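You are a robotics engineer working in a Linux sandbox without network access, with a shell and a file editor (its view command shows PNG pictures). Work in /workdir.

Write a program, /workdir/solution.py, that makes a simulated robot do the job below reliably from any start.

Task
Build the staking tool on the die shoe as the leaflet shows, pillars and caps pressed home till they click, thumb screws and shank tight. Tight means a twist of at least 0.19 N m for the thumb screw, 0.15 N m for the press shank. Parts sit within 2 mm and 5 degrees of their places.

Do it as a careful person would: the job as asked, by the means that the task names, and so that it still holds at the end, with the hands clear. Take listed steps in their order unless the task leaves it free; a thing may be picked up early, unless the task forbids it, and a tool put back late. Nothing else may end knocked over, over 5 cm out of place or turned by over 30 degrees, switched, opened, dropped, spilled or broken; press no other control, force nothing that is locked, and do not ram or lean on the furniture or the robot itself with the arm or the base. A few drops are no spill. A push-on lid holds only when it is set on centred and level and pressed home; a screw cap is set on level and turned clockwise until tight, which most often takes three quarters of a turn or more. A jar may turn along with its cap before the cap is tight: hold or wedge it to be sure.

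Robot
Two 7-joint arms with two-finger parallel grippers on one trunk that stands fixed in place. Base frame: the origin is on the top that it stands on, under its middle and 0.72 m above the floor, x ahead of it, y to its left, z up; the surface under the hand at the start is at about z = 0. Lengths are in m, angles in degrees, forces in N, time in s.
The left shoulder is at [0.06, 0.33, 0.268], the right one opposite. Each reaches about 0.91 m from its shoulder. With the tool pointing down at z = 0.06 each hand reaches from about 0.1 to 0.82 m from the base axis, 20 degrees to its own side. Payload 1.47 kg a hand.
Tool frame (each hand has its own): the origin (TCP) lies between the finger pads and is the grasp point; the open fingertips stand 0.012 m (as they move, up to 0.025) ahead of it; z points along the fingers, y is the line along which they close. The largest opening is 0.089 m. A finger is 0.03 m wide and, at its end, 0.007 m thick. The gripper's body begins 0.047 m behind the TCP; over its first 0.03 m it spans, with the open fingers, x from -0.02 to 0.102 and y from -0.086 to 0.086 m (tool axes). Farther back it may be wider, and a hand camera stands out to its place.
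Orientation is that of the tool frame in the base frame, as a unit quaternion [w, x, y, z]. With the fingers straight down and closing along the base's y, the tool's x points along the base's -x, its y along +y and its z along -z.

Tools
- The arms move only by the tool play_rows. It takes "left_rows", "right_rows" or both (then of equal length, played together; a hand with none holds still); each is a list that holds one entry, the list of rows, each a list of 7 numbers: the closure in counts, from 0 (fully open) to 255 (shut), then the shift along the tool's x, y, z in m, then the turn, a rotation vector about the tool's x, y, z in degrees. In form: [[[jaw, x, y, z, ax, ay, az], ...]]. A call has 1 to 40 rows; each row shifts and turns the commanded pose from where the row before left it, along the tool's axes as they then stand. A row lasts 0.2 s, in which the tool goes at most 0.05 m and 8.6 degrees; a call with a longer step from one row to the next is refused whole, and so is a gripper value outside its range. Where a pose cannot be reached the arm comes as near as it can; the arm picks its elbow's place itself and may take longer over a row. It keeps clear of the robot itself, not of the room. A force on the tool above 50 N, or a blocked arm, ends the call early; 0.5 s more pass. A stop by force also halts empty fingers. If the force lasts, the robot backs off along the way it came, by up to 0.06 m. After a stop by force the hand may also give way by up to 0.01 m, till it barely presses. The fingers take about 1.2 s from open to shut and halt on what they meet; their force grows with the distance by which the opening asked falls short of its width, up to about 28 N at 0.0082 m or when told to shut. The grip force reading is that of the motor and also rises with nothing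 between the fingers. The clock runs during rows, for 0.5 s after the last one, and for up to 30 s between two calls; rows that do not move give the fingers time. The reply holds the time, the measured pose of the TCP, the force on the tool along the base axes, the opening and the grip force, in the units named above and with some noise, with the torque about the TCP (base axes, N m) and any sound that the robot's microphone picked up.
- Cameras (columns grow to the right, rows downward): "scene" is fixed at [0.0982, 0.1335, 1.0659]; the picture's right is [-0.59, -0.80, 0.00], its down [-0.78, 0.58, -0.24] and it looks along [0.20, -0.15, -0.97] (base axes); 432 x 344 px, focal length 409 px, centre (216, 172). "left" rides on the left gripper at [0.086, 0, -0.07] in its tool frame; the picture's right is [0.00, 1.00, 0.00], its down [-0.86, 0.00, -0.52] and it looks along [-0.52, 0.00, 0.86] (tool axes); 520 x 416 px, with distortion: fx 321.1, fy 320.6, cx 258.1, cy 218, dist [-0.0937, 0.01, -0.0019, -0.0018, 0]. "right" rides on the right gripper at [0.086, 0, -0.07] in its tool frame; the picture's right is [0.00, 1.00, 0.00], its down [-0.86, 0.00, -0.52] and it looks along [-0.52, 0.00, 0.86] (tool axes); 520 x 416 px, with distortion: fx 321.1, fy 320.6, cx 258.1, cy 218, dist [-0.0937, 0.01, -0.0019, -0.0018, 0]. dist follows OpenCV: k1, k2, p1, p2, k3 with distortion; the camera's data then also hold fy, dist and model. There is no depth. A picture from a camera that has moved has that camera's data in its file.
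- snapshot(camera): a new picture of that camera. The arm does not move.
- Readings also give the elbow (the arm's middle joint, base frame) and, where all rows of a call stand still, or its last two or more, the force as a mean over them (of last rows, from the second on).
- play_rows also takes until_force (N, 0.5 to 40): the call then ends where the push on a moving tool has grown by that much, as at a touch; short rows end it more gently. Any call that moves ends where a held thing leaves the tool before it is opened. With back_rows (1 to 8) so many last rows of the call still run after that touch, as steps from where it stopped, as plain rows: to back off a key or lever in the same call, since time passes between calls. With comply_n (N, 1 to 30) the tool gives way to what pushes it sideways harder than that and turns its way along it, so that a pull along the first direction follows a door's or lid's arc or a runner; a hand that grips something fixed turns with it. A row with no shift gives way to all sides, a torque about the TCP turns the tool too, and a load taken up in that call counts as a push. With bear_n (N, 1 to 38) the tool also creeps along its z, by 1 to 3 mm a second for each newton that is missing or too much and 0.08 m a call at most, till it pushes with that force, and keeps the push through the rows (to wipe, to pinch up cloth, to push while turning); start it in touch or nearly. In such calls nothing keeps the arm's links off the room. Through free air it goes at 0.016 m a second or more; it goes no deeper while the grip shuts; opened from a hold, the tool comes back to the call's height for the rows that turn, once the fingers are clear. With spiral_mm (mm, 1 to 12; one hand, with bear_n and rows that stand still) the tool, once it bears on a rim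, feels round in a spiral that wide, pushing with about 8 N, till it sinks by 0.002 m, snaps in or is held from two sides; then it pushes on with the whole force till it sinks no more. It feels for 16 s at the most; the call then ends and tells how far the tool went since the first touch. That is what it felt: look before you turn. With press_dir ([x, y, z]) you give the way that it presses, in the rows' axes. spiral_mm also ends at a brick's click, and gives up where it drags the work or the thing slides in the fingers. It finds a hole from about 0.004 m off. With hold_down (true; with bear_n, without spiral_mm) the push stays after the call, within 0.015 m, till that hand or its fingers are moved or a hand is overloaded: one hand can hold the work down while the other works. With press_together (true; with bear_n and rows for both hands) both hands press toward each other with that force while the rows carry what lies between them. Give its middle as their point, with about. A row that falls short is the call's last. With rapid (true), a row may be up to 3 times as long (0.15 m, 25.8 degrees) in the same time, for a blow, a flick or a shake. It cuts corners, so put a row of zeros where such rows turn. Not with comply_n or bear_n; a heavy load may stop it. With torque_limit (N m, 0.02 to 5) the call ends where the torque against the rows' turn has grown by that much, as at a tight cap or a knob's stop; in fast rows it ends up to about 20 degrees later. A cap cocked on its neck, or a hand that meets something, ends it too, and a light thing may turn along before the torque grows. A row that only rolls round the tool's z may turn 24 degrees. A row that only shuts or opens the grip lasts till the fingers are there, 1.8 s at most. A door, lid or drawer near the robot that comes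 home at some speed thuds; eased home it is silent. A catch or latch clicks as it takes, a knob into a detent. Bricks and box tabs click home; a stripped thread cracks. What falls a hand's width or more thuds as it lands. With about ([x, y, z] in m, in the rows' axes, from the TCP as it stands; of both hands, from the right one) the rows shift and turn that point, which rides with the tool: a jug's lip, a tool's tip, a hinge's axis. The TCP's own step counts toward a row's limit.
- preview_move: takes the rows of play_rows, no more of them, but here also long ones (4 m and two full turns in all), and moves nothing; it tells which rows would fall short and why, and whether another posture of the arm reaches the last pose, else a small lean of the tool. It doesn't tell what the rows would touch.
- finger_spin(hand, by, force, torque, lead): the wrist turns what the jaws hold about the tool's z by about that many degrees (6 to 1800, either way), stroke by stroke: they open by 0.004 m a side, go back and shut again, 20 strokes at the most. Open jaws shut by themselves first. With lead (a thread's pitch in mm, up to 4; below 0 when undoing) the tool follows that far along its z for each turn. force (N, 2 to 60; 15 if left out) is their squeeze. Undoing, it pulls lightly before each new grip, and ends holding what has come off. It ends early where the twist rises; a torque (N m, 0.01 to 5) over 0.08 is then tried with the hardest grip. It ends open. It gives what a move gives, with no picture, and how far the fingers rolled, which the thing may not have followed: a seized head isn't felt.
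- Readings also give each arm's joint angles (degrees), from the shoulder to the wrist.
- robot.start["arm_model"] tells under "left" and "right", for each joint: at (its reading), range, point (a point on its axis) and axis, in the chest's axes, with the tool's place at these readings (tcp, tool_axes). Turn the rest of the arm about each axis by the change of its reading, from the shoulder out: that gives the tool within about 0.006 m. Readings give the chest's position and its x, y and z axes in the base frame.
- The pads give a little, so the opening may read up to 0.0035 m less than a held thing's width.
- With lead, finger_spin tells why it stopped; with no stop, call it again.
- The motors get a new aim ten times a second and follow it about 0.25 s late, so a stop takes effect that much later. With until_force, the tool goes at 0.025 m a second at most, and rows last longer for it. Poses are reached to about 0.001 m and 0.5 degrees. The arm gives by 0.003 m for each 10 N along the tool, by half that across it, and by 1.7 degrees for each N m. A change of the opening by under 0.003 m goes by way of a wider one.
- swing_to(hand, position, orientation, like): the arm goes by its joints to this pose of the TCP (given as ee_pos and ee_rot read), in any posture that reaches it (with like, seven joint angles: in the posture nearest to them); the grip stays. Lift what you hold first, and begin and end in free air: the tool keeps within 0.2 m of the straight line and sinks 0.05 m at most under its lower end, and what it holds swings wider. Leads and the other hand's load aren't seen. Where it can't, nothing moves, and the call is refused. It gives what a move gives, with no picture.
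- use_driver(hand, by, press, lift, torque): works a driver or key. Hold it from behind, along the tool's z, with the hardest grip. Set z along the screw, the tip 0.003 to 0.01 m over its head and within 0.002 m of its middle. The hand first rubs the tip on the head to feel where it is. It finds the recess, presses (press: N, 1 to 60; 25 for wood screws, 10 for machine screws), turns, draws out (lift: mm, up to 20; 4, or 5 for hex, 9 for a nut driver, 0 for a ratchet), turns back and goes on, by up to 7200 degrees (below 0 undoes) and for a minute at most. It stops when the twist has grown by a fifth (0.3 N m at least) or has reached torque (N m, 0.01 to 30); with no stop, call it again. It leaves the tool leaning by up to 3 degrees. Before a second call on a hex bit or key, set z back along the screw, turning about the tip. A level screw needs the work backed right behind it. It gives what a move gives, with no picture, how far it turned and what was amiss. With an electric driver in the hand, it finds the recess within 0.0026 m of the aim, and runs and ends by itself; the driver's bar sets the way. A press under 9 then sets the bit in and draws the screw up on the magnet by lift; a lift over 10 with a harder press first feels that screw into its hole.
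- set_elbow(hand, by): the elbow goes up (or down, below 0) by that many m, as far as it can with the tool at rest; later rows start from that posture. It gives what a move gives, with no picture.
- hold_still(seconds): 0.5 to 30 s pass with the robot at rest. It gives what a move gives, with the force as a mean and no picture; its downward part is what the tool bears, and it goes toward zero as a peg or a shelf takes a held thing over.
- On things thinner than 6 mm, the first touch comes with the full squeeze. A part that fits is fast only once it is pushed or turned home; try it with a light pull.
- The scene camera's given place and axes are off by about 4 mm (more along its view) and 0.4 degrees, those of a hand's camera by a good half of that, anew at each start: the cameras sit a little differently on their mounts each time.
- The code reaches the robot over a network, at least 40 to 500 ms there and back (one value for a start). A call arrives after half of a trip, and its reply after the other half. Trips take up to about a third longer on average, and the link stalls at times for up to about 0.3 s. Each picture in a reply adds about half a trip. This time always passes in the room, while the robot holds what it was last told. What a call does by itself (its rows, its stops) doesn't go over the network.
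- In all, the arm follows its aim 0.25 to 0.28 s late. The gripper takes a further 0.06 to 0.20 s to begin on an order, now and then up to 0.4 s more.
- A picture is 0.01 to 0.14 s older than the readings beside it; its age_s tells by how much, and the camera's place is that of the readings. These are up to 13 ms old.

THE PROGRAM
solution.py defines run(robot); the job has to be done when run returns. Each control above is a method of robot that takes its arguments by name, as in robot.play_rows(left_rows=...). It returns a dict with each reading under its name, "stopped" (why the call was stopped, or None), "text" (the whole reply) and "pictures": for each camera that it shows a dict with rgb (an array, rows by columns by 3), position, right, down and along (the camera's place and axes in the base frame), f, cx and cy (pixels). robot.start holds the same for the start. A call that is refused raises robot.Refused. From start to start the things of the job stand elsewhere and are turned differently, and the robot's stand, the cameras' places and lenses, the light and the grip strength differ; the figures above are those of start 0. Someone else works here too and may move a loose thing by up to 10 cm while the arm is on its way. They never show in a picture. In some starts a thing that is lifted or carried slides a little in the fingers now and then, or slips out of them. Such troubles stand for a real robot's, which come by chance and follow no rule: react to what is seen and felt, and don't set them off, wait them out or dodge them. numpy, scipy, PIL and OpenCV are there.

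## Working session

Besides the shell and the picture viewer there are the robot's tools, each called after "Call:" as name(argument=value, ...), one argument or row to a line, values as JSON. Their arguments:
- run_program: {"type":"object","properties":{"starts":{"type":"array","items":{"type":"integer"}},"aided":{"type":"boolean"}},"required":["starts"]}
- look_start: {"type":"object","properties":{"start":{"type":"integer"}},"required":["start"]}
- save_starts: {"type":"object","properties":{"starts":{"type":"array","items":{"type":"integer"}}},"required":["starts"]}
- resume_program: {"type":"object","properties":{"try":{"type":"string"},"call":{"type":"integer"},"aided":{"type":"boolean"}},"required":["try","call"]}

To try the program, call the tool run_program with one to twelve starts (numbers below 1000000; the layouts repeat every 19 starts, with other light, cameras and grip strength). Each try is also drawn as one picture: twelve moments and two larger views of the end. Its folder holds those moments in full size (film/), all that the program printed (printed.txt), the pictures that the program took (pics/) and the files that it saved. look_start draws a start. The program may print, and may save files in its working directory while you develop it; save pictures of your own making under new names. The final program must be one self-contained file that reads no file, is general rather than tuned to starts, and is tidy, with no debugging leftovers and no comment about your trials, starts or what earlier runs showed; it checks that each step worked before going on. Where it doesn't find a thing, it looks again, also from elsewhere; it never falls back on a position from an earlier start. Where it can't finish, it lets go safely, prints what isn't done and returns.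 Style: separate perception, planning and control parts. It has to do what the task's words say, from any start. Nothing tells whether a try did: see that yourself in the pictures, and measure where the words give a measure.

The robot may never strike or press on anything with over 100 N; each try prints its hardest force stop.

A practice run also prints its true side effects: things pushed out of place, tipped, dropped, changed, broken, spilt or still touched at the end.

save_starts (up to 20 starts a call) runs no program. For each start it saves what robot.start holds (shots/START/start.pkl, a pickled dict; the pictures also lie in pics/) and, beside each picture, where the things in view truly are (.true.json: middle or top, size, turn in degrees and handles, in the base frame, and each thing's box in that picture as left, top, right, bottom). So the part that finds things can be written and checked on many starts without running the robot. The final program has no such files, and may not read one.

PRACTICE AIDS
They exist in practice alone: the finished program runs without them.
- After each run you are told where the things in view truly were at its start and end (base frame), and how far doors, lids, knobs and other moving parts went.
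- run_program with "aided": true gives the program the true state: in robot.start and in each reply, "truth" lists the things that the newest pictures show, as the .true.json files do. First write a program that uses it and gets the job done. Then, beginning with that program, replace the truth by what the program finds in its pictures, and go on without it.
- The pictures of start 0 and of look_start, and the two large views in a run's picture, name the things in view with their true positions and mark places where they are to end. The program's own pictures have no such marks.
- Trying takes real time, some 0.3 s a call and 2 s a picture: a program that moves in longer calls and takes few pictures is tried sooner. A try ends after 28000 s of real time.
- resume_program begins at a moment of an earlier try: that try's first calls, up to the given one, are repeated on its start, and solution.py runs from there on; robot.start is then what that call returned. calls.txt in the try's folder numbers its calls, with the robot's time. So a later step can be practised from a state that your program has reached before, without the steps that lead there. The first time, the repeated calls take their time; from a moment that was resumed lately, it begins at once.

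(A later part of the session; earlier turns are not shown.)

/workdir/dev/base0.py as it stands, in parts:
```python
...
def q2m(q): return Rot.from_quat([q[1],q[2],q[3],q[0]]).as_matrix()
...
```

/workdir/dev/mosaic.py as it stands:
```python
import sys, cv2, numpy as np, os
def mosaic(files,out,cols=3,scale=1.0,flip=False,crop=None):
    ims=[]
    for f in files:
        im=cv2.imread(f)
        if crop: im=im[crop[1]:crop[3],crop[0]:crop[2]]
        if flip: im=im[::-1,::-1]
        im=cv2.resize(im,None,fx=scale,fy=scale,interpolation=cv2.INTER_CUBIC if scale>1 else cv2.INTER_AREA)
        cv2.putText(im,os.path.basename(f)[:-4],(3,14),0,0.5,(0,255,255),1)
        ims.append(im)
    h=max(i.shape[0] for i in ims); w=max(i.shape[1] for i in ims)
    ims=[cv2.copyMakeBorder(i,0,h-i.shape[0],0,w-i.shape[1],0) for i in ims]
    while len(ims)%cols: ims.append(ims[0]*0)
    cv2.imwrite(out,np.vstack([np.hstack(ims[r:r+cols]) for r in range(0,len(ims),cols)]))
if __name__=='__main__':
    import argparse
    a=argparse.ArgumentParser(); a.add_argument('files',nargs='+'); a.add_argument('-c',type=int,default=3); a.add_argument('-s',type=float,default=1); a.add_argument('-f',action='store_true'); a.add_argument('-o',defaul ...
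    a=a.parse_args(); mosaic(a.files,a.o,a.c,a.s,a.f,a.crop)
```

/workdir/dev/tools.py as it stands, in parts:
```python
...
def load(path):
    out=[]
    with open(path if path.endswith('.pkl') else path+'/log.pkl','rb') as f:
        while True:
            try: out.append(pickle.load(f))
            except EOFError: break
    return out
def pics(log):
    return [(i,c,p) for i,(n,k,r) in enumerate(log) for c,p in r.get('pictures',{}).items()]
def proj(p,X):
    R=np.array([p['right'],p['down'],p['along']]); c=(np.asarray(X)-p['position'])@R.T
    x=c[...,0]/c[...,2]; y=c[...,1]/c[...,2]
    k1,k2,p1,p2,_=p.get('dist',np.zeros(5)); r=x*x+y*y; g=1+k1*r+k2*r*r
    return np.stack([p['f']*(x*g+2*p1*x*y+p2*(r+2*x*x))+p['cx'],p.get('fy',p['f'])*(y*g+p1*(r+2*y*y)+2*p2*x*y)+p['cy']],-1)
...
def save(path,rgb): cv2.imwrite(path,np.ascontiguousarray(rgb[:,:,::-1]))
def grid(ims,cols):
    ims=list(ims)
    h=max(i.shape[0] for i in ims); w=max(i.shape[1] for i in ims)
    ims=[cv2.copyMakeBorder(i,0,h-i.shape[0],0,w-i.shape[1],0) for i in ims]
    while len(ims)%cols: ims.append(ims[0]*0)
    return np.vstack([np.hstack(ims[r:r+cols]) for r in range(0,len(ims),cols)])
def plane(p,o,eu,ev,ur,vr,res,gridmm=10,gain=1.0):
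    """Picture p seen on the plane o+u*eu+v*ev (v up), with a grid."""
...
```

View /workdir/start0/pics/000_scene.png

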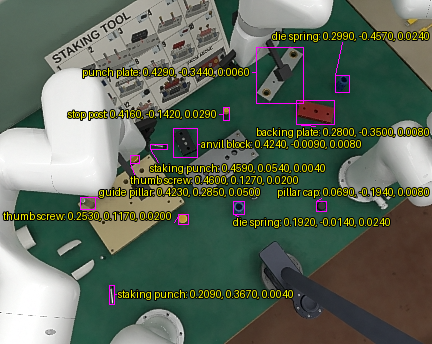

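```bash
cd /workdir; ls runs/003_start0 runs/003_start0/pics runs/007_start1 runs/007_start1/pics | head -120; python dev/mosaic.py $(ls runs/007_start1/pics/*.png | sed -n 4,15p) -c 4 -s 0.9
```

```text
runs/003_start0:
calls.txt
film
film.png
pics
printed.txt
solution.py

runs/003_start0/pics:
000_left.json
000_left.png
000_right.json
000_right.png
000_scene.json
000_scene.png
003_right.json
003_right.png
006_right.json
006_right.png
008_right.json
008_right.png
010_right.json
010_right.png
013_right.json
013_right.png
015_right.json
015_right.png
017_right.json
017_right.png
019_right.json
019_right.png
022_right.json
022_right.png
024_right.json
024_right.png
026_right.json
026_right.png
028_right.json
028_right.png
031_right.json
031_right.png
033_right.json
033_right.png
034_scene.json
034_scene.png

runs/007_start1:
calls.txt
film
film.png
log.pkl
pics
printed.txt
solution.py

runs/007_start1/pics:
000_left.json
000_left.png
000_right.json
000_right.png
000_scene.json
000_scene.png
004_right.json
004_right.png
006_right.json
006_right.png
009_right.json
009_right.png
011_right.json
011_right.png
013_right.json
013_right.png
016_right.json
016_right.png
018_right.json
018_right.png
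020_right.json
020_right.png
023_right.json
023_right.png
025_right.json
025_right.png
028_right.json
028_right.png
032_left.json
032_left.png
035_left.json
035_left.png
037_left.json
037_left.png
039_left.json
039_left.png
042_left.json
042_left.png
044_left.json
044_left.png
046_left.json
046_left.png
049_left.json
049_left.png
051_left.json
051_left.png
054_left.json
054_left.png
056_left.json
056_left.png
059_scene.json
059_scene.png
```

View /workdir/tmp/m.png

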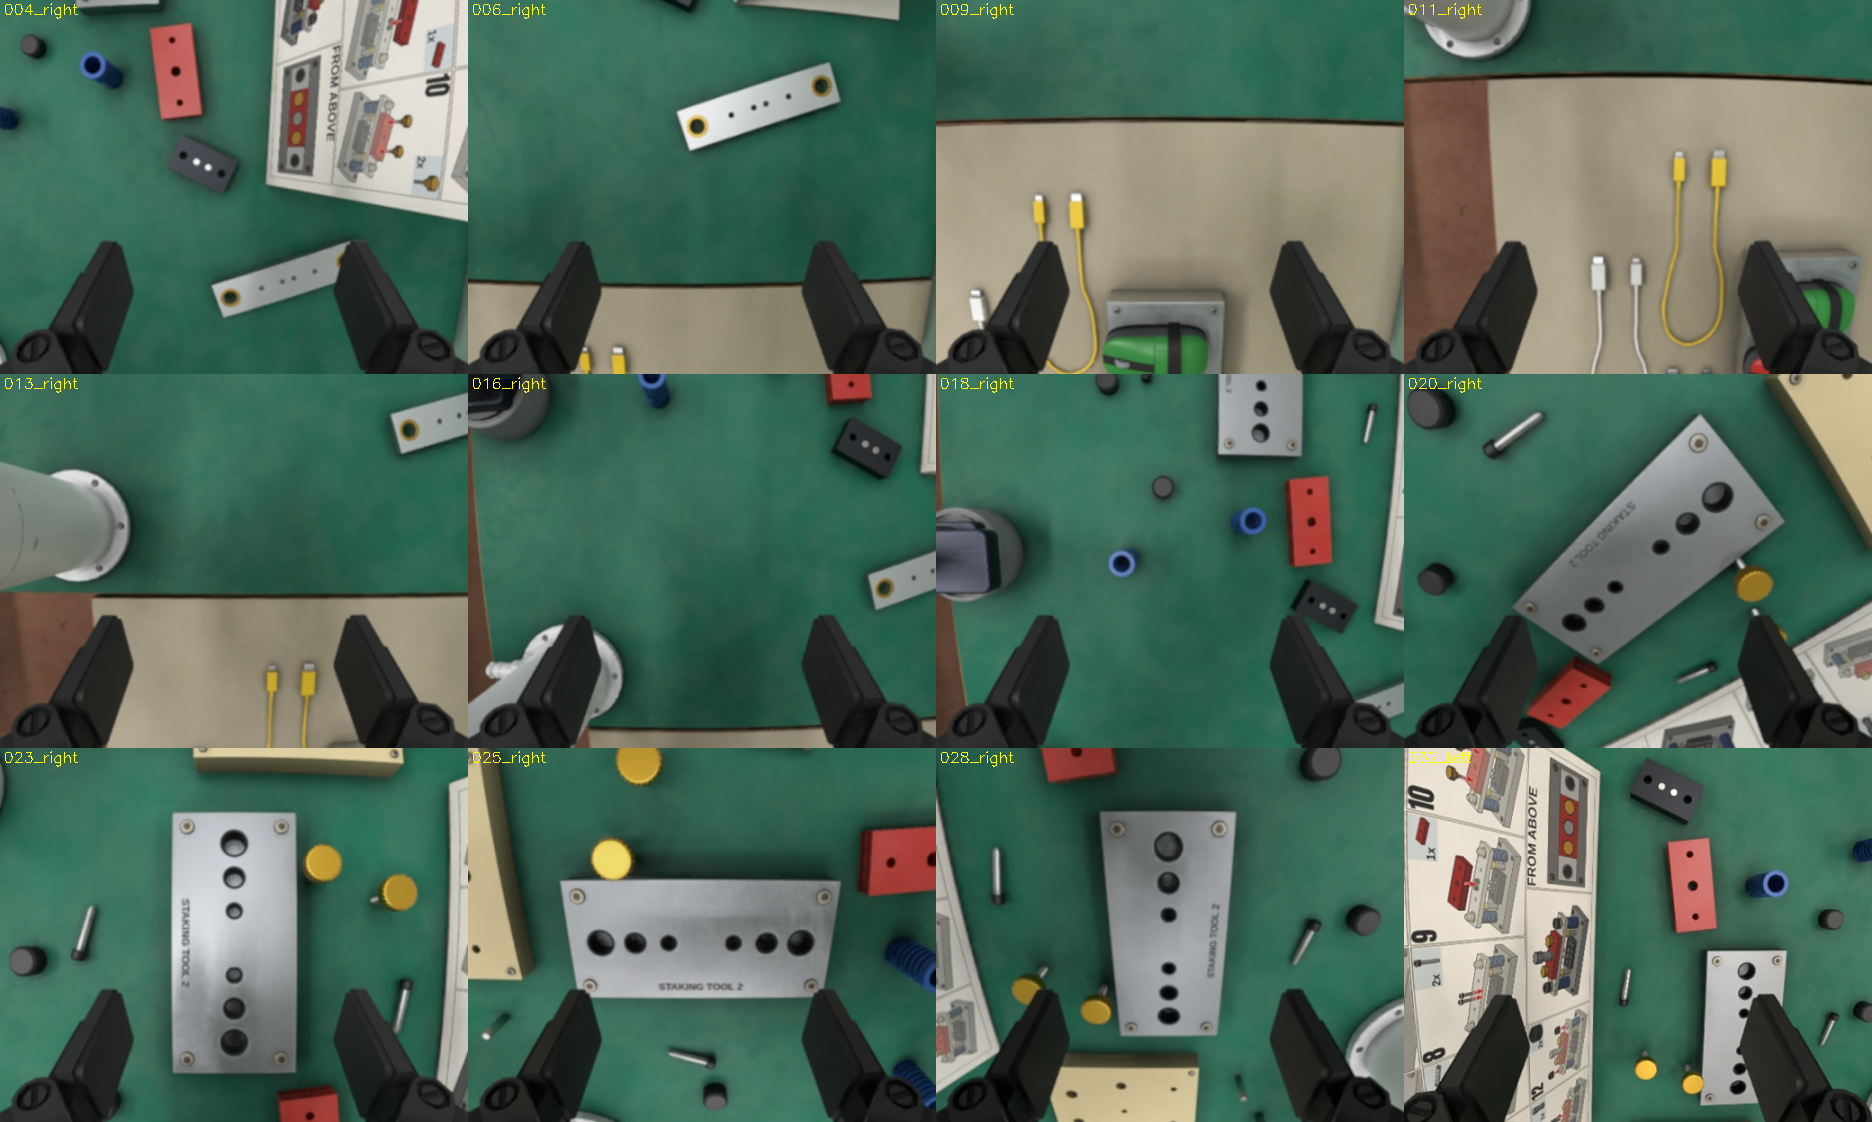

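```bash
cd /workdir; cat runs/003_start0/solution.py | tail -30; python dev/mosaic.py runs/003_start0/pics/0{03,06,08,10,13,15}_right.png -c 3 -s 1.2 -f
```

```text
    def go(s,p,R=None,step=0.04,turn=8,jaw=None,**k):
        R=s.R if R is None else R
        rows=s.rows(p,R,step,turn,jaw)
        for i in range(0,len(rows),40):
            rep=s.play(rows[i:i+40],**k)
            if rep['stopped']: break
        print('go',s.side,np.array(p),'err mm',(s.p-p)*1000,'deg',Rot.from_matrix(s.R@R.T).as_rotvec(degrees=True),rep['stopped'],rep['time_s'],rep[s.side+'_joint angles'])
        return rep
    def snap(s):
        return s.r.snapshot(camera=s.side)
CAM=np.array([0.086,0,-0.07])
def run(robot):
    print(os.getcwd(), os.listdir('.'))
    L=Arm(robot,'left'); Rr=Arm(robot,'right')
    print([a for a in dir(robot) if not a.startswith('_')])
    t=time.time()
    rep=L.go([0.3,0.35,0.3]); print(rep['text']); print(rep.keys(), rep['pictures'].keys(), time.time()-t)
    n=np.array([-0.81,0,0.59]); up=np.array([0.59,0,0.81])
    R=ry(-23)@DOWN
    for s in [0.09,0.17,0.25]:
        for y in [-0.22,-0.12,-0.02,0.08]:
            c=np.array([0.49,y,0])+up*s+n*0.16
            Rr.go(c-R@CAM,R)
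            t=time.time(); rep=Rr.snap(); print(time.time()-t)
    print(rep['text'], rep.keys())
    Rr.go([0.33,0,0.2],DOWN)
    Rr.snap()
    R=ry(31)@DOWN
    Rr.go(np.array([0.31,0,0.2])-R@CAM,R); Rr.snap()
    robot.snapshot(camera='scene')
```

View /workdir/tmp/m.png

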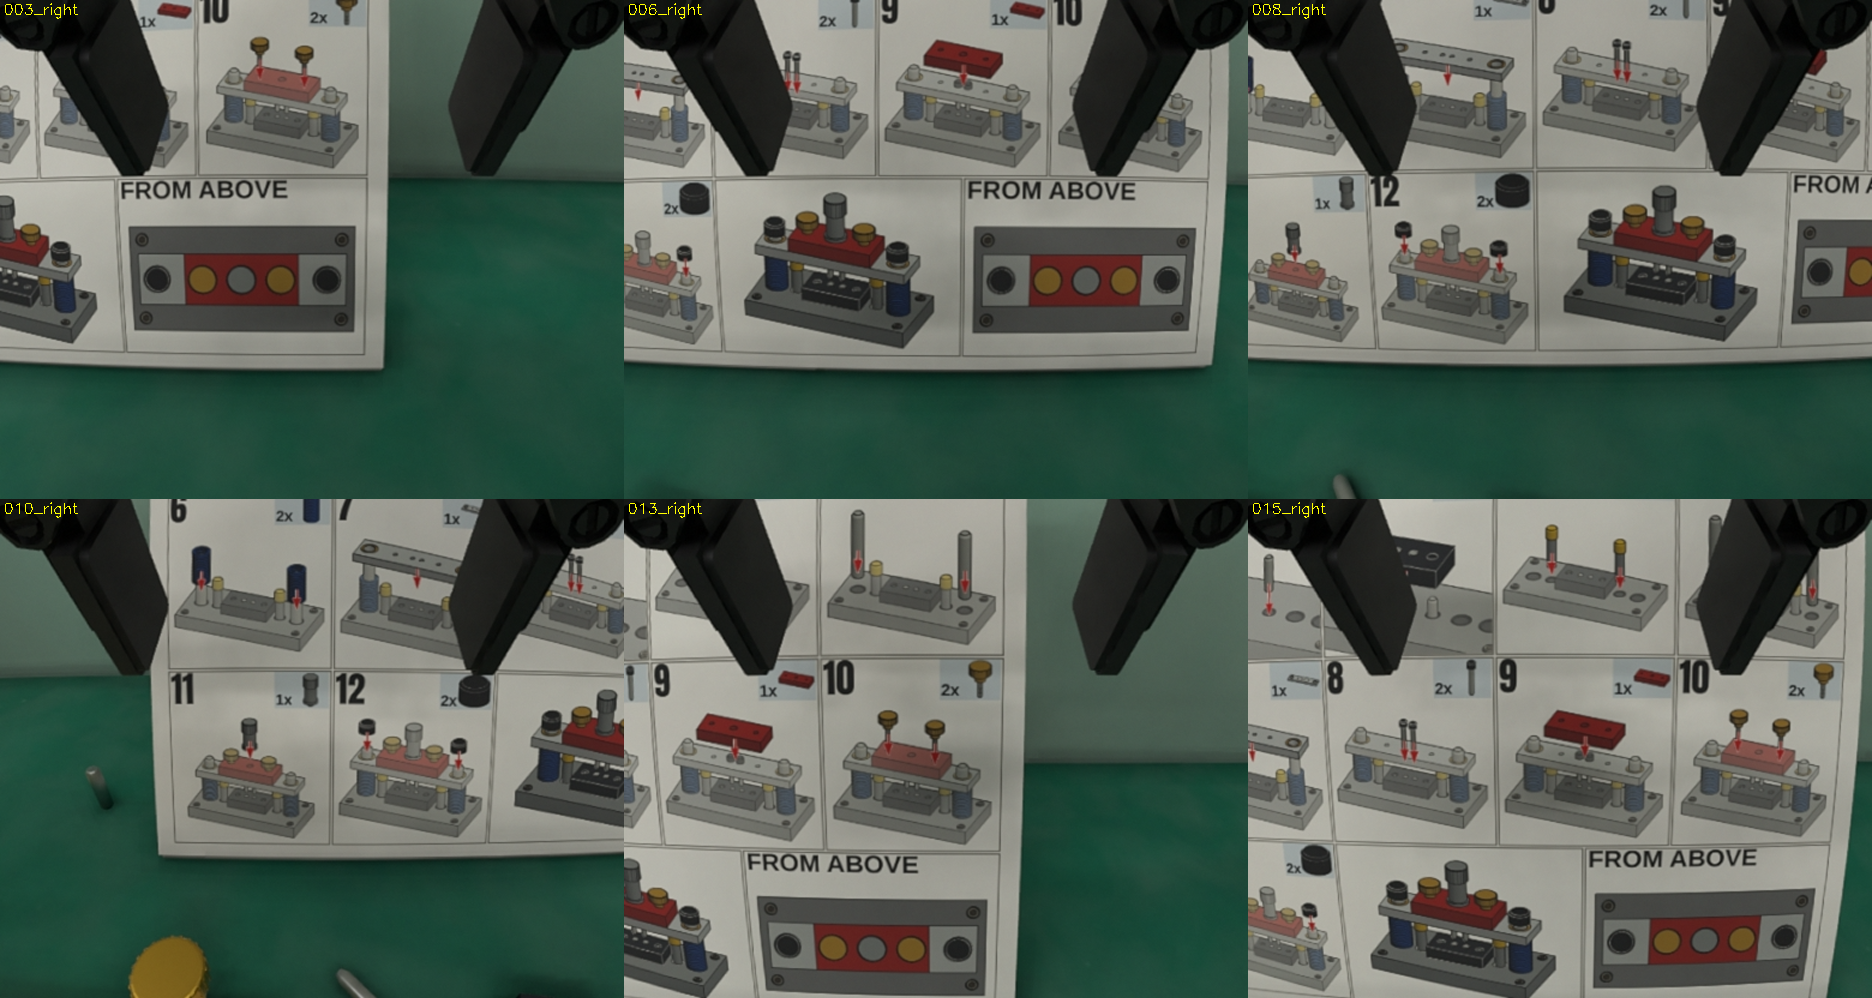

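```bash
cd /workdir; sed -n '/^def run/,$p' runs/006_start0/solution.py; cat > tmp/a.py <<'E'
import sys; sys.path.insert(0,'dev')
from tools import *
from base0 import *
log=load('runs/006_start0')
pos={}
for i,(n,k,r) in enumerate(log):
    for s in ('left','right'):
        if s+'_ee_pos' in r: pos[s]=(np.array(r[s+'_ee_pos']),q2m(r[s+'_ee_rot']),r[s+'_opening'],r[s+'_finger_force'],r['time_s'])
    if r.get('stopped'): print(i,n,'STOP',r['stopped'][:60])
    if n=='snapshot':
        for s in pos:
            p,R,w,g,t=pos[s]
            if g>15 and w>0.003:
                for th in r['truth']:
                    d=R.T@(np.array(th['centre'])-p)
                    if np.linalg.norm(d)<0.07: print(i,t,s,k['camera'],th['name'],(d*1000).round(1),th['yaw'],th['tilt'],'toolz',R[:,2].round(2),'x',R[:,0].round(2),w, 'z',round(p[2],3))
E
python tmp/a.py
```

```text
def run(robot):
    robot,L,Rr=setup(robot)
    H=np.array([0.28,0.0,0.25])
    items=[('dowel',L,[0.295,0.333],0.018,0.008,90),('punch',L,[0.209,0.367],0.001,0.008,62+90),('screw',L,[0.253,0.117],0.031,0.024,90),('pillar',L,[0.423,0.235],0.08,0.016,0),
      ('post',Rr,[0.416,-0.142],0.049,0.015,-90),('spring',Rr,[0.192,-0.014],0.036,0.026,-90),('shank',Rr,[0.198,-0.069],0.046,0.025,-90),('cap',Rr,[0.184,-0.161],0.008,0.024,-180),
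      ('anvil',Rr,[0.424,-0.009],0.006,0.04,-11),('back',Rr,[0.28,-0.35],0.006,0.044,39-180),('plate',Rr,[0.429,-0.344],0.003,0.044,-71)]
    swing(L,[0.3,0.4,0.3],rz(90)@DOWN); swing(Rr,[0.3,-0.4,0.3],rz(-90)@DOWN)
    for name,A,xy,z,w,yaw in items:
        print('=====',name)
        O=L if A is Rr else Rr; sg=1 if A is L else -1
        R=rz(yaw)@DOWN; p=np.array(xy+[z+tipz(w)])
        A.jaw=jawfor(w+0.02); grip(A,A.jaw)
        if not swing(A,p+[0,0,0.1],R): continue
        A.snap()
        fine(A,p+[0,0,0.04],R); fine(A,p,R); st(A,'at'); A.snap()
        grip(A,255); st(A,'shut'); A.snap(); p=A.p.copy()
        A.go(p+[0,0,0.16],R,step=0.02); st(A,'lifted')
        Rh=rz(90*sg)@DOWN
        swing(A,H,rz(0 if name in ('anvil','back','plate','punch') else 90*sg)@DOWN); A.snap()
        swing(O,*viewpose(H+[0,0,0.0],0.19,90*sg,88))
        i0=A.rep; O.snap(); print('truth',[t for t in O.r.snapshot(camera=A.side)['truth'] if t['centre'][2]>0.12],A.p)
        swing(A,H+[0,0.02*sg,0],rx(-60*sg)@Rh); O.snap(); st(A,'shown')
        swing(A,H+[0,0.02*sg,0],Rh)
        swing(O,[0.3,-0.4*sg,0.3],rz(-90*sg)@DOWN)
        swing(A,p+[0,0,0.13],R)
        fine(A,p+[0,0,0.03],R); fine(A,p+[0,0,0.0005],R,step=0.01); st(A,'back')
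        grip(A,jawfor(w+0.02)); A.go(p+[0,0,0.16],R); A.snap()
        grip(A,0)
        if name=='pillar': swing(L,[0.3,0.4,0.3],rz(90)@DOWN)
17 19.1 left left dowel pin [ 0.1 -0.6 28. ] -110.0 0 toolz [-0. -0. -1.] x [ 0. -1.  0.] 0.0078 z 0.043
17 19.1 left left right click button [-55.9  -3.8  33.9] -93.0 12 toolz [-0. -0. -1.] x [ 0. -1.  0.] 0.0078 z 0.043
20 24.1 left left dowel pin [-0.4 -0.3 29.4] -105.0 1 toolz [ 0. -0. -1.] x [-0. -1.  0.] 0.0076 z 0.25
22 29.1 left right dowel pin [-0.1  0.  29.2] -105.0 1 toolz [ 0. -0. -1.] x [-0. -1.  0.] 0.0076 z 0.25
23 29.1 left left dowel pin [-0.1  0.  29.2] -105.0 1 toolz [ 0. -0. -1.] x [-0. -1.  0.] 0.0076 z 0.25
25 32.1 left right dowel pin [-0.2  0.1 29.2] -118.0 60 toolz [ 0.   -0.87 -0.5 ] x [-0.   -0.5   0.87] 0.0076 z 0.25
99 126.7 left left thumb screw [ 0.2  0.1 36.5] 132.0 0 toolz [ 0. -0. -1.] x [-0. -1.  0.] 0.024 z 0.056
102 131.4 left left thumb screw [ 0.7  0.3 37.1] 132.0 0 toolz [ 0.  0. -1.] x [ 0. -1.  0.] 0.024 z 0.25
104 136.4 left right thumb screw [ 0.7  0.2 37.1] 132.0 0 toolz [ 0.  0. -1.] x [ 0. -1. -0.] 0.024 z 0.25
105 136.4 left left thumb screw [ 0.7  0.2 37.1] 132.0 0 toolz [ 0.  0. -1.] x [ 0. -1. -0.] 0.024 z 0.25
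107 140.1 left right thumb screw [ 0.4  0.2 37.2] 151.0 60 toolz [ 0.   -0.87 -0.5 ] x [-0.   -0.5   0.87] 0.0236 z 0.25
131 172.2 left left guide pillar [ 0.1 -0.2 54.6] -90.0 0 toolz [ 0.  0. -1.] x [-1.  0. -0.] 0.0161 z 0.105
134 178.2 left left guide pillar [-0.4 -0.3 54.8] 0.0 0 toolz [-0.  0. -1.] x [-0.01 -1.    0.  ] 0.0161 z 0.25
136 183.3 left right guide pillar [-0.1  0.1 54.7] 0.0 0 toolz [-0. -0. -1.] x [ 0. -1. -0.] 0.0161 z 0.251
137 183.3 left left guide pillar [-0.1  0.1 54.7] 0.0 0 toolz [-0. -0. -1.] x [ 0. -1. -0.] 0.0161 z 0.251
139 186.2 left right guide pillar [-1.4 -0.1 54.8] 0.0 58 toolz [ 0.   -0.86 -0.5 ] x [ 0.   -0.5   0.86] 0.0161 z 0.25
167 224.6 right right stop post [ 0.3  0.4 44.7] -15.0 1 toolz [ 0. -0. -1.] x [ 0.  1. -0.] 0.0143 z 0.074
168 play_rows STOP stopped in row 7 (right hand): the held thing left the tool;
187 play_rows STOP stopped in row 1 (right hand): the force on the tool passed 
204 272.9 right right die spring [-0.7 -0.4 37.1] -108.0 1 toolz [ 0.  0. -1.] x [0. 1. 0.] 0.0259 z 0.061
204 272.9 right right press shank [-55.7   5.6  33.1] 32.0 0 toolz [ 0.  0. -1.] x [0. 1. 0.] 0.0259 z 0.061
207 277.0 right right die spring [-1.  -0.3 37.3] -108.0 0 toolz [ 0.  0. -1.] x [0. 1. 0.] 0.0259 z 0.25
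209 282.0 right left die spring [-0.9 -0.4 37. ] -108.0 1 toolz [ 0.  0. -1.] x [0. 1. 0.] 0.0259 z 0.25
210 282.0 right right die spring [-0.9 -0.4 37. ] -108.0 1 toolz [ 0.  0. -1.] x [0. 1. 0.] 0.0259 z 0.25
212 285.0 right left die spring [-0.5 -0.1 37.2] -123.0 60 toolz [-0.    0.87 -0.5 ] x [-0.    0.5   0.87] 0.0259 z 0.25
235 313.4 right right press shank [ 0.4  0.3 42.3] 32.0 0 toolz [ 0.  0. -1.] x [0. 1. 0.] 0.0243 z 0.07
238 317.5 right right press shank [ 0.1  0.2 42.4] 32.0 0 toolz [ 0.  0. -1.] x [0. 1. 0.] 0.0243 z 0.25
240 322.5 right left press shank [ 0.3 -0.3 43. ] 32.0 0 toolz [ 0.  0. -1.] x [0. 1. 0.] 0.0243 z 0.25
241 322.5 right right press shank [ 0.3 -0.3 43. ] 32.0 0 toolz [ 0.  0. -1.] x [0. 1. 0.] 0.0243 z 0.25
243 325.5 right left press shank [ 0.7 -0.2 42.7] 18.0 60 toolz [-0.    0.86 -0.51] x [-0.    0.51  0.86] 0.0243 z 0.25
272 360.4 right right pillar cap [-0.8 -0.4 25.3] -132.0 1 toolz [ 0.  0. -1.] x [1. 0. 0.] 0.0234 z 0.033
275 365.6 right right pillar cap [-0.2  0.2 26.7] -44.0 0 toolz [ 0. -0. -1.] x [ 0.  1. -0.] 0.0233 z 0.25
277 370.7 right left pillar cap [-0.9  0.4 26.9] -44.0 0 toolz [ 0. -0. -1.] x [ 0.01  1.   -0.  ] 0.0233 z 0.25
278 370.7 right right pillar cap [-0.9  0.4 26.9] -44.0 0 toolz [ 0. -0. -1.] x [ 0.01  1.   -0.  ] 0.0233 z 0.25
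280 373.7 right left pillar cap [-0.8 -0.2 27.4] -26.0 60 toolz [-0.    0.86 -0.5 ] x [0.   0.5  0.86] 0.0233 z 0.25
313 418.2 right right anvil block [-0.4 -0.  22.4] 169.0 0 toolz [ 0. -0. -1.] x [-0.98  0.19 -0.  ] 0.0401 z 0.03
316 422.2 right right anvil block [-1.  -0.6 22. ] 180.0 0 toolz [-0.  0. -1.] x [-1.  0.  0.] 0.0401 z 0.25
318 427.3 right left anvil block [-0.4 -0.3 22.3] 180.0 0 toolz [-0.  0. -1.] x [-1.  0.  0.] 0.0401 z 0.25
319 427.3 right right anvil block [-0.4 -0.3 22.3] 180.0 0 toolz [-0.  0. -1.] x [-1.  0.  0.] 0.0401 z 0.25
321 430.1 right left anvil block [ 0.1  0.2 22.3] 90.0 60 toolz [ 0.    0.86 -0.5 ] x [-0.    0.5   0.86] 0.0401 z 0.25
351 468.3 right right backing plate [-0.  -0.  21.6] 39.0 0 toolz [-0. -0. -1.] x [ 0.78  0.63 -0.  ] 0.0441 z 0.03
354 473.5 right right backing plate [-1.3 -0.8 21.9] -180.0 0 toolz [-0.01 -0.   -1.  ] x [-1.   -0.    0.01] 0.0441 z 0.25
356 478.5 right left backing plate [-0.8 -0.2 21.9] 180.0 0 toolz [-0.  0. -1.] x [-1.  0.  0.] 0.0441 z 0.25
357 478.5 right right backing plate [-0.8 -0.2 21.9] 180.0 0 toolz [-0.  0. -1.] x [-1.  0.  0.] 0.0441 z 0.25
359 481.4 right left backing plate [-0.2  0.  21.5] 91.0 60 toolz [ 0.    0.86 -0.5 ] x [-0.    0.5   0.86] 0.0441 z 0.25
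390 518.9 right right punch plate [ 0.6 -0.  20.4] -71.0 0 toolz [ 0. -0. -1.] x [-0.33  0.94 -0.  ] 0.0443 z 0.026
393 524.3 right right punch plate [-0.3 -0.4 20.6] 0.0 0 toolz [-0.  0. -1.] x [-1. -0.  0.] 0.0443 z 0.25
395 529.3 right left punch plate [-0.4  0.5 20.7] 0.0 0 toolz [-0.  0. -1.] x [-1. -0.  0.] 0.0443 z 0.25
396 529.3 right right punch plate [-0.4  0.5 20.7] 0.0 0 toolz [-0.  0. -1.] x [-1. -0.  0.] 0.0443 z 0.25
397 swing_to STOP stopped (right hand): the held thing left the tool; the comm
```

```bash
cd /workdir; cat > tmp/a.py <<'E'
import sys; sys.path.insert(0,'dev')
from tools import *
import collections
rows=collections.defaultdict(list)
for s in (1,2,3,5,6,16):
    log=load(f'runs/007_start{s}')
    seen=collections.Counter()
    for i,c,p in pics(log)[3:]:
        for t in log[i][2]['truth']:
            n=t['name']
            if n in ('dowel pin','stop post','staking punch','guide pillar','thumb screw','press shank','pillar cap','die spring') and 'box' in t:
                u,v=proj(p,t['centre']).astype(int)
                if 40<u<480 and 40<v<260 and seen[n]<3:
                    seen[n]+=1
                    rows[n].append(cv2.resize(p['rgb'][v-36:v+36,u-36:u+36],None,fx=1.45,fy=1.45,interpolation=cv2.INTER_CUBIC))
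ims=[]
for n,r in rows.items():
    r=r[:18]; ims+=r+[r[0]*0]*(18-len(r))
save('tmp/m.png',grid(ims,18))
E
python tmp/a.py
```

```text
Traceback (most recent call last):
  File "/workdir/tmp/a.py", line 19, in <module>
    save('tmp/m.png',grid(ims,18))
                     ~~~~^^^^^^^^
  File "/workdir/dev/tools.py", line 25, in grid
    h=max(i.shape[0] for i in ims); w=max(i.shape[1] for i in ims)
ValueError: max() iterable argument is empty
```

View /workdir/tmp/m.png

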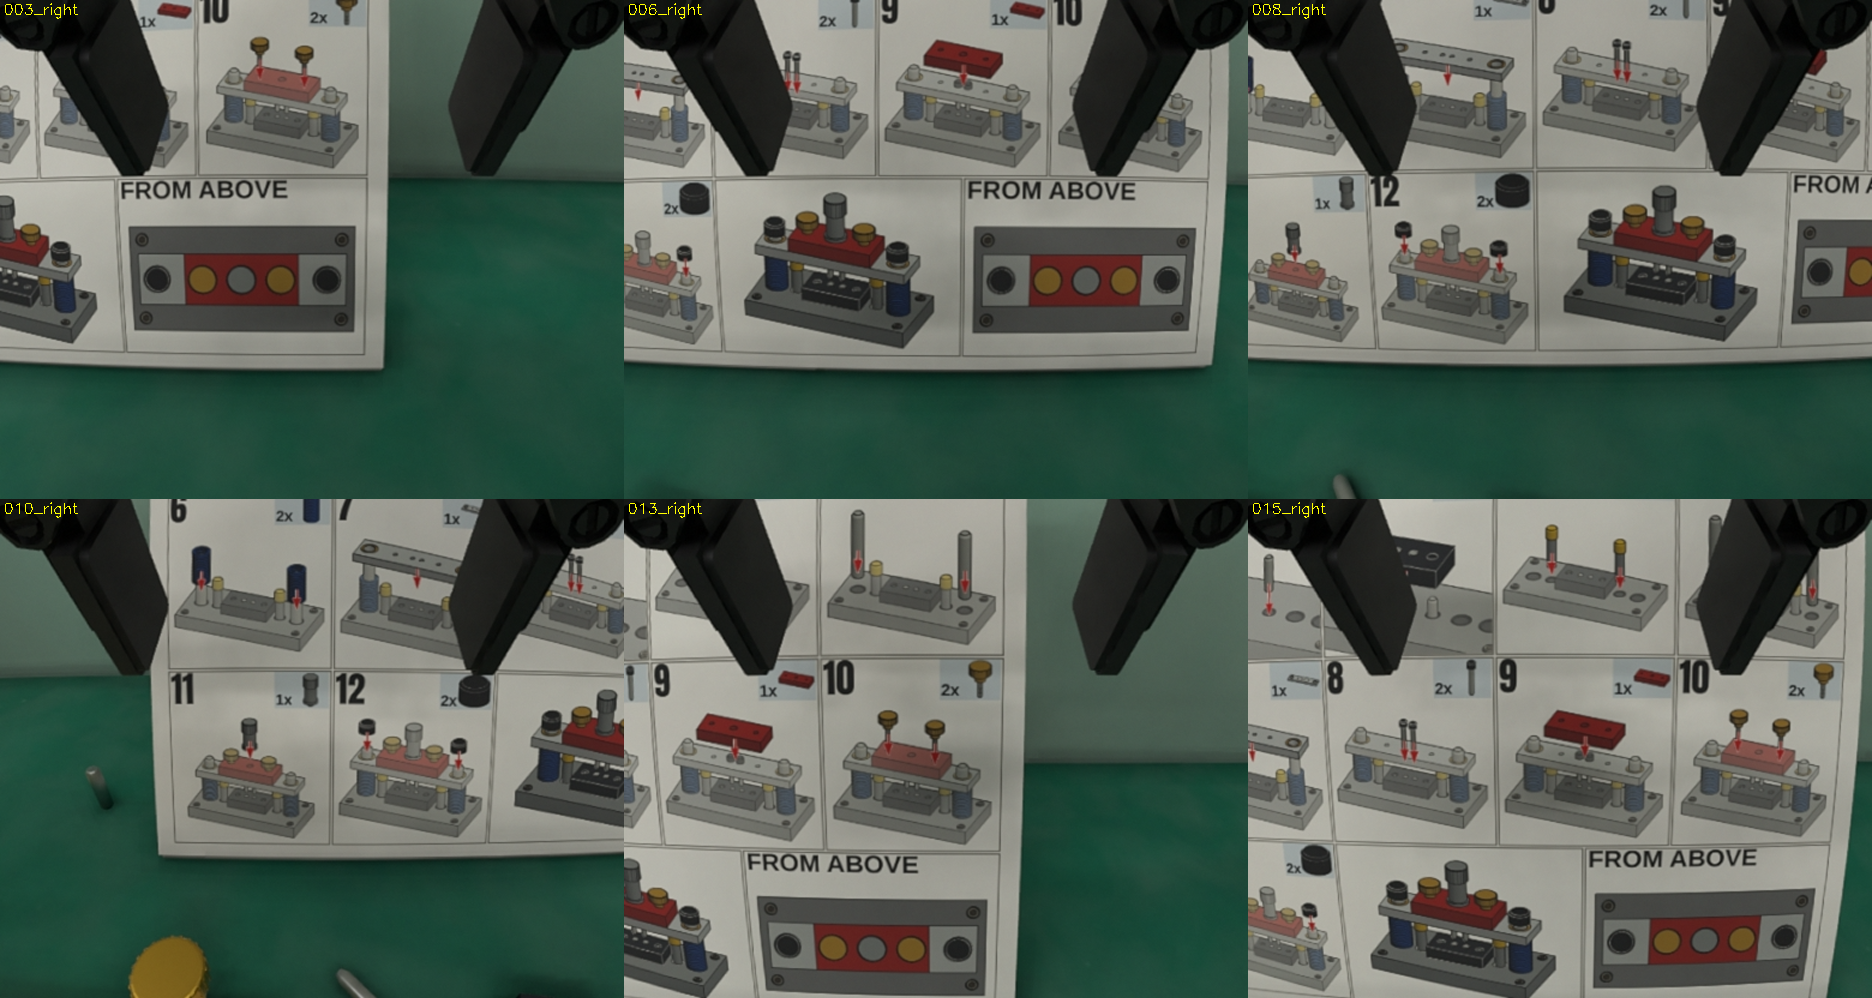

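```bash
cd /workdir; sed -i "s/ and 'box' in t//" tmp/a.py; python tmp/a.py; python - <<'E'
import sys; sys.path.insert(0,'dev')
from tools import *
log=load('runs/007_start1')
print(log[4][2]['truth'][:3])
print(sorted({t['name'] for n,k,r in log for t in r.get('truth',[])}))
E
```

```text
[{'name': 'anvil block', 'centre': [0.406, -0.064, 0.008], 'size': [0.068, 0.04, 0.016], 'yaw': 154.0, 'tilt': 0, 'foot_top_z': [0.0, 0.016]}, {'name': 'punch plate', 'centre': [0.505, -0.2, 0.006], 'size': [0.176, 0.044, 0.012], 'yaw': -162.0, 'tilt': 0, 'foot_top_z': [0.0, 0.012]}, {'name': 'backing plate', 'centre': [0.379, 0.035, 0.008], 'size': [0.096, 0.044, 0.016], 'yaw': -84.0, 'tilt': 0, 'foot_top_z': [0.0, 0.016]}]
['anvil block', 'backing plate', 'die spring', 'dowel pin', 'guide pillar', 'pillar cap', 'press shank', 'punch plate', 'staking punch', 'stop post', 'thumb screw']
```

View /workdir/tmp/m.png

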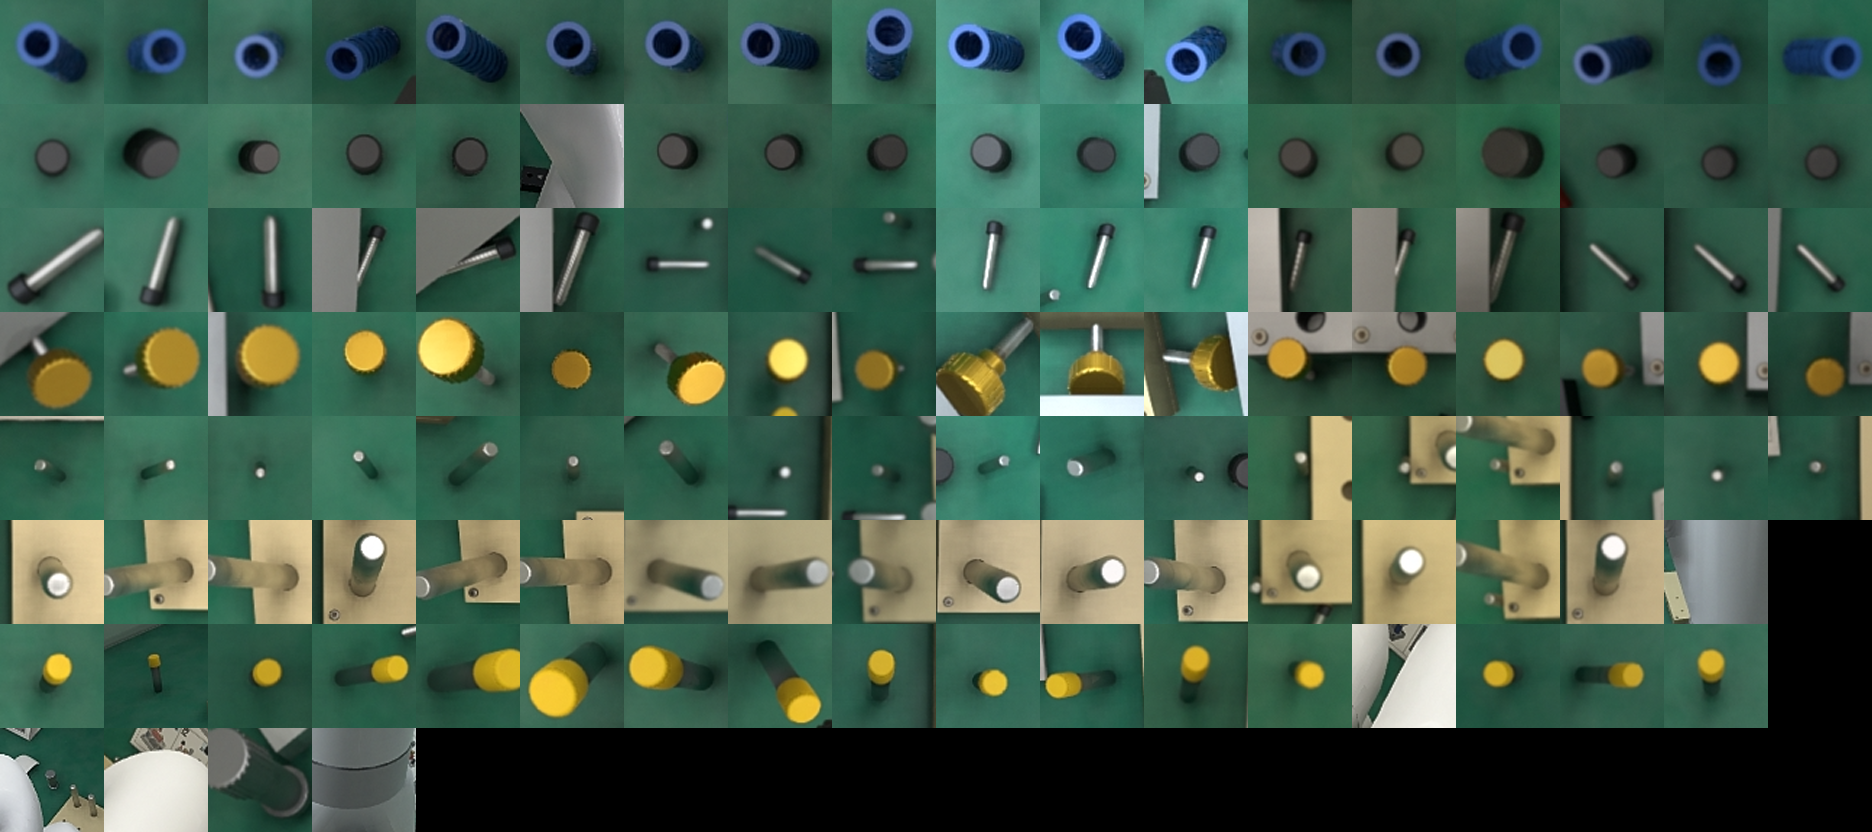

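```bash
cd /workdir; cat > tmp/a.py <<'E'
import sys; sys.path.insert(0,'dev')
from tools import *
ims=[]
for s in (1,3,16):
    log=load(f'runs/007_start{s}')
    P=np.array(sorted({tuple(t['centre']) for n,k,r in log for t in r.get('truth',[]) if t['name']=='guide pillar'},key=lambda c:c[1]))
    print(P)
    c=P[0]+[-0.06,0,0]; c[2]=0.02
    best=min(pics(log)[3:],key=lambda a:np.linalg.norm(proj(a[2],c)-[260,150]) if a[1]!='scene' and a[2]['position'][2]>0.25 else 1e9)
    ims.append(plane(best[2],[P[0][0],P[0][1],0.02],[0,-1,0],[1,0,0],(-0.16,0.15),(-0.16,0.06),0.0005))
save('tmp/m.png',grid(ims,3))
E
python tmp/a.py
```

```text
[[0.423 0.485 0.05 ]
 [0.423 0.535 0.05 ]]
[[0.323 0.435 0.05 ]
 [0.323 0.485 0.05 ]]
[[0.423 0.135 0.05 ]
 [0.423 0.185 0.05 ]]
```

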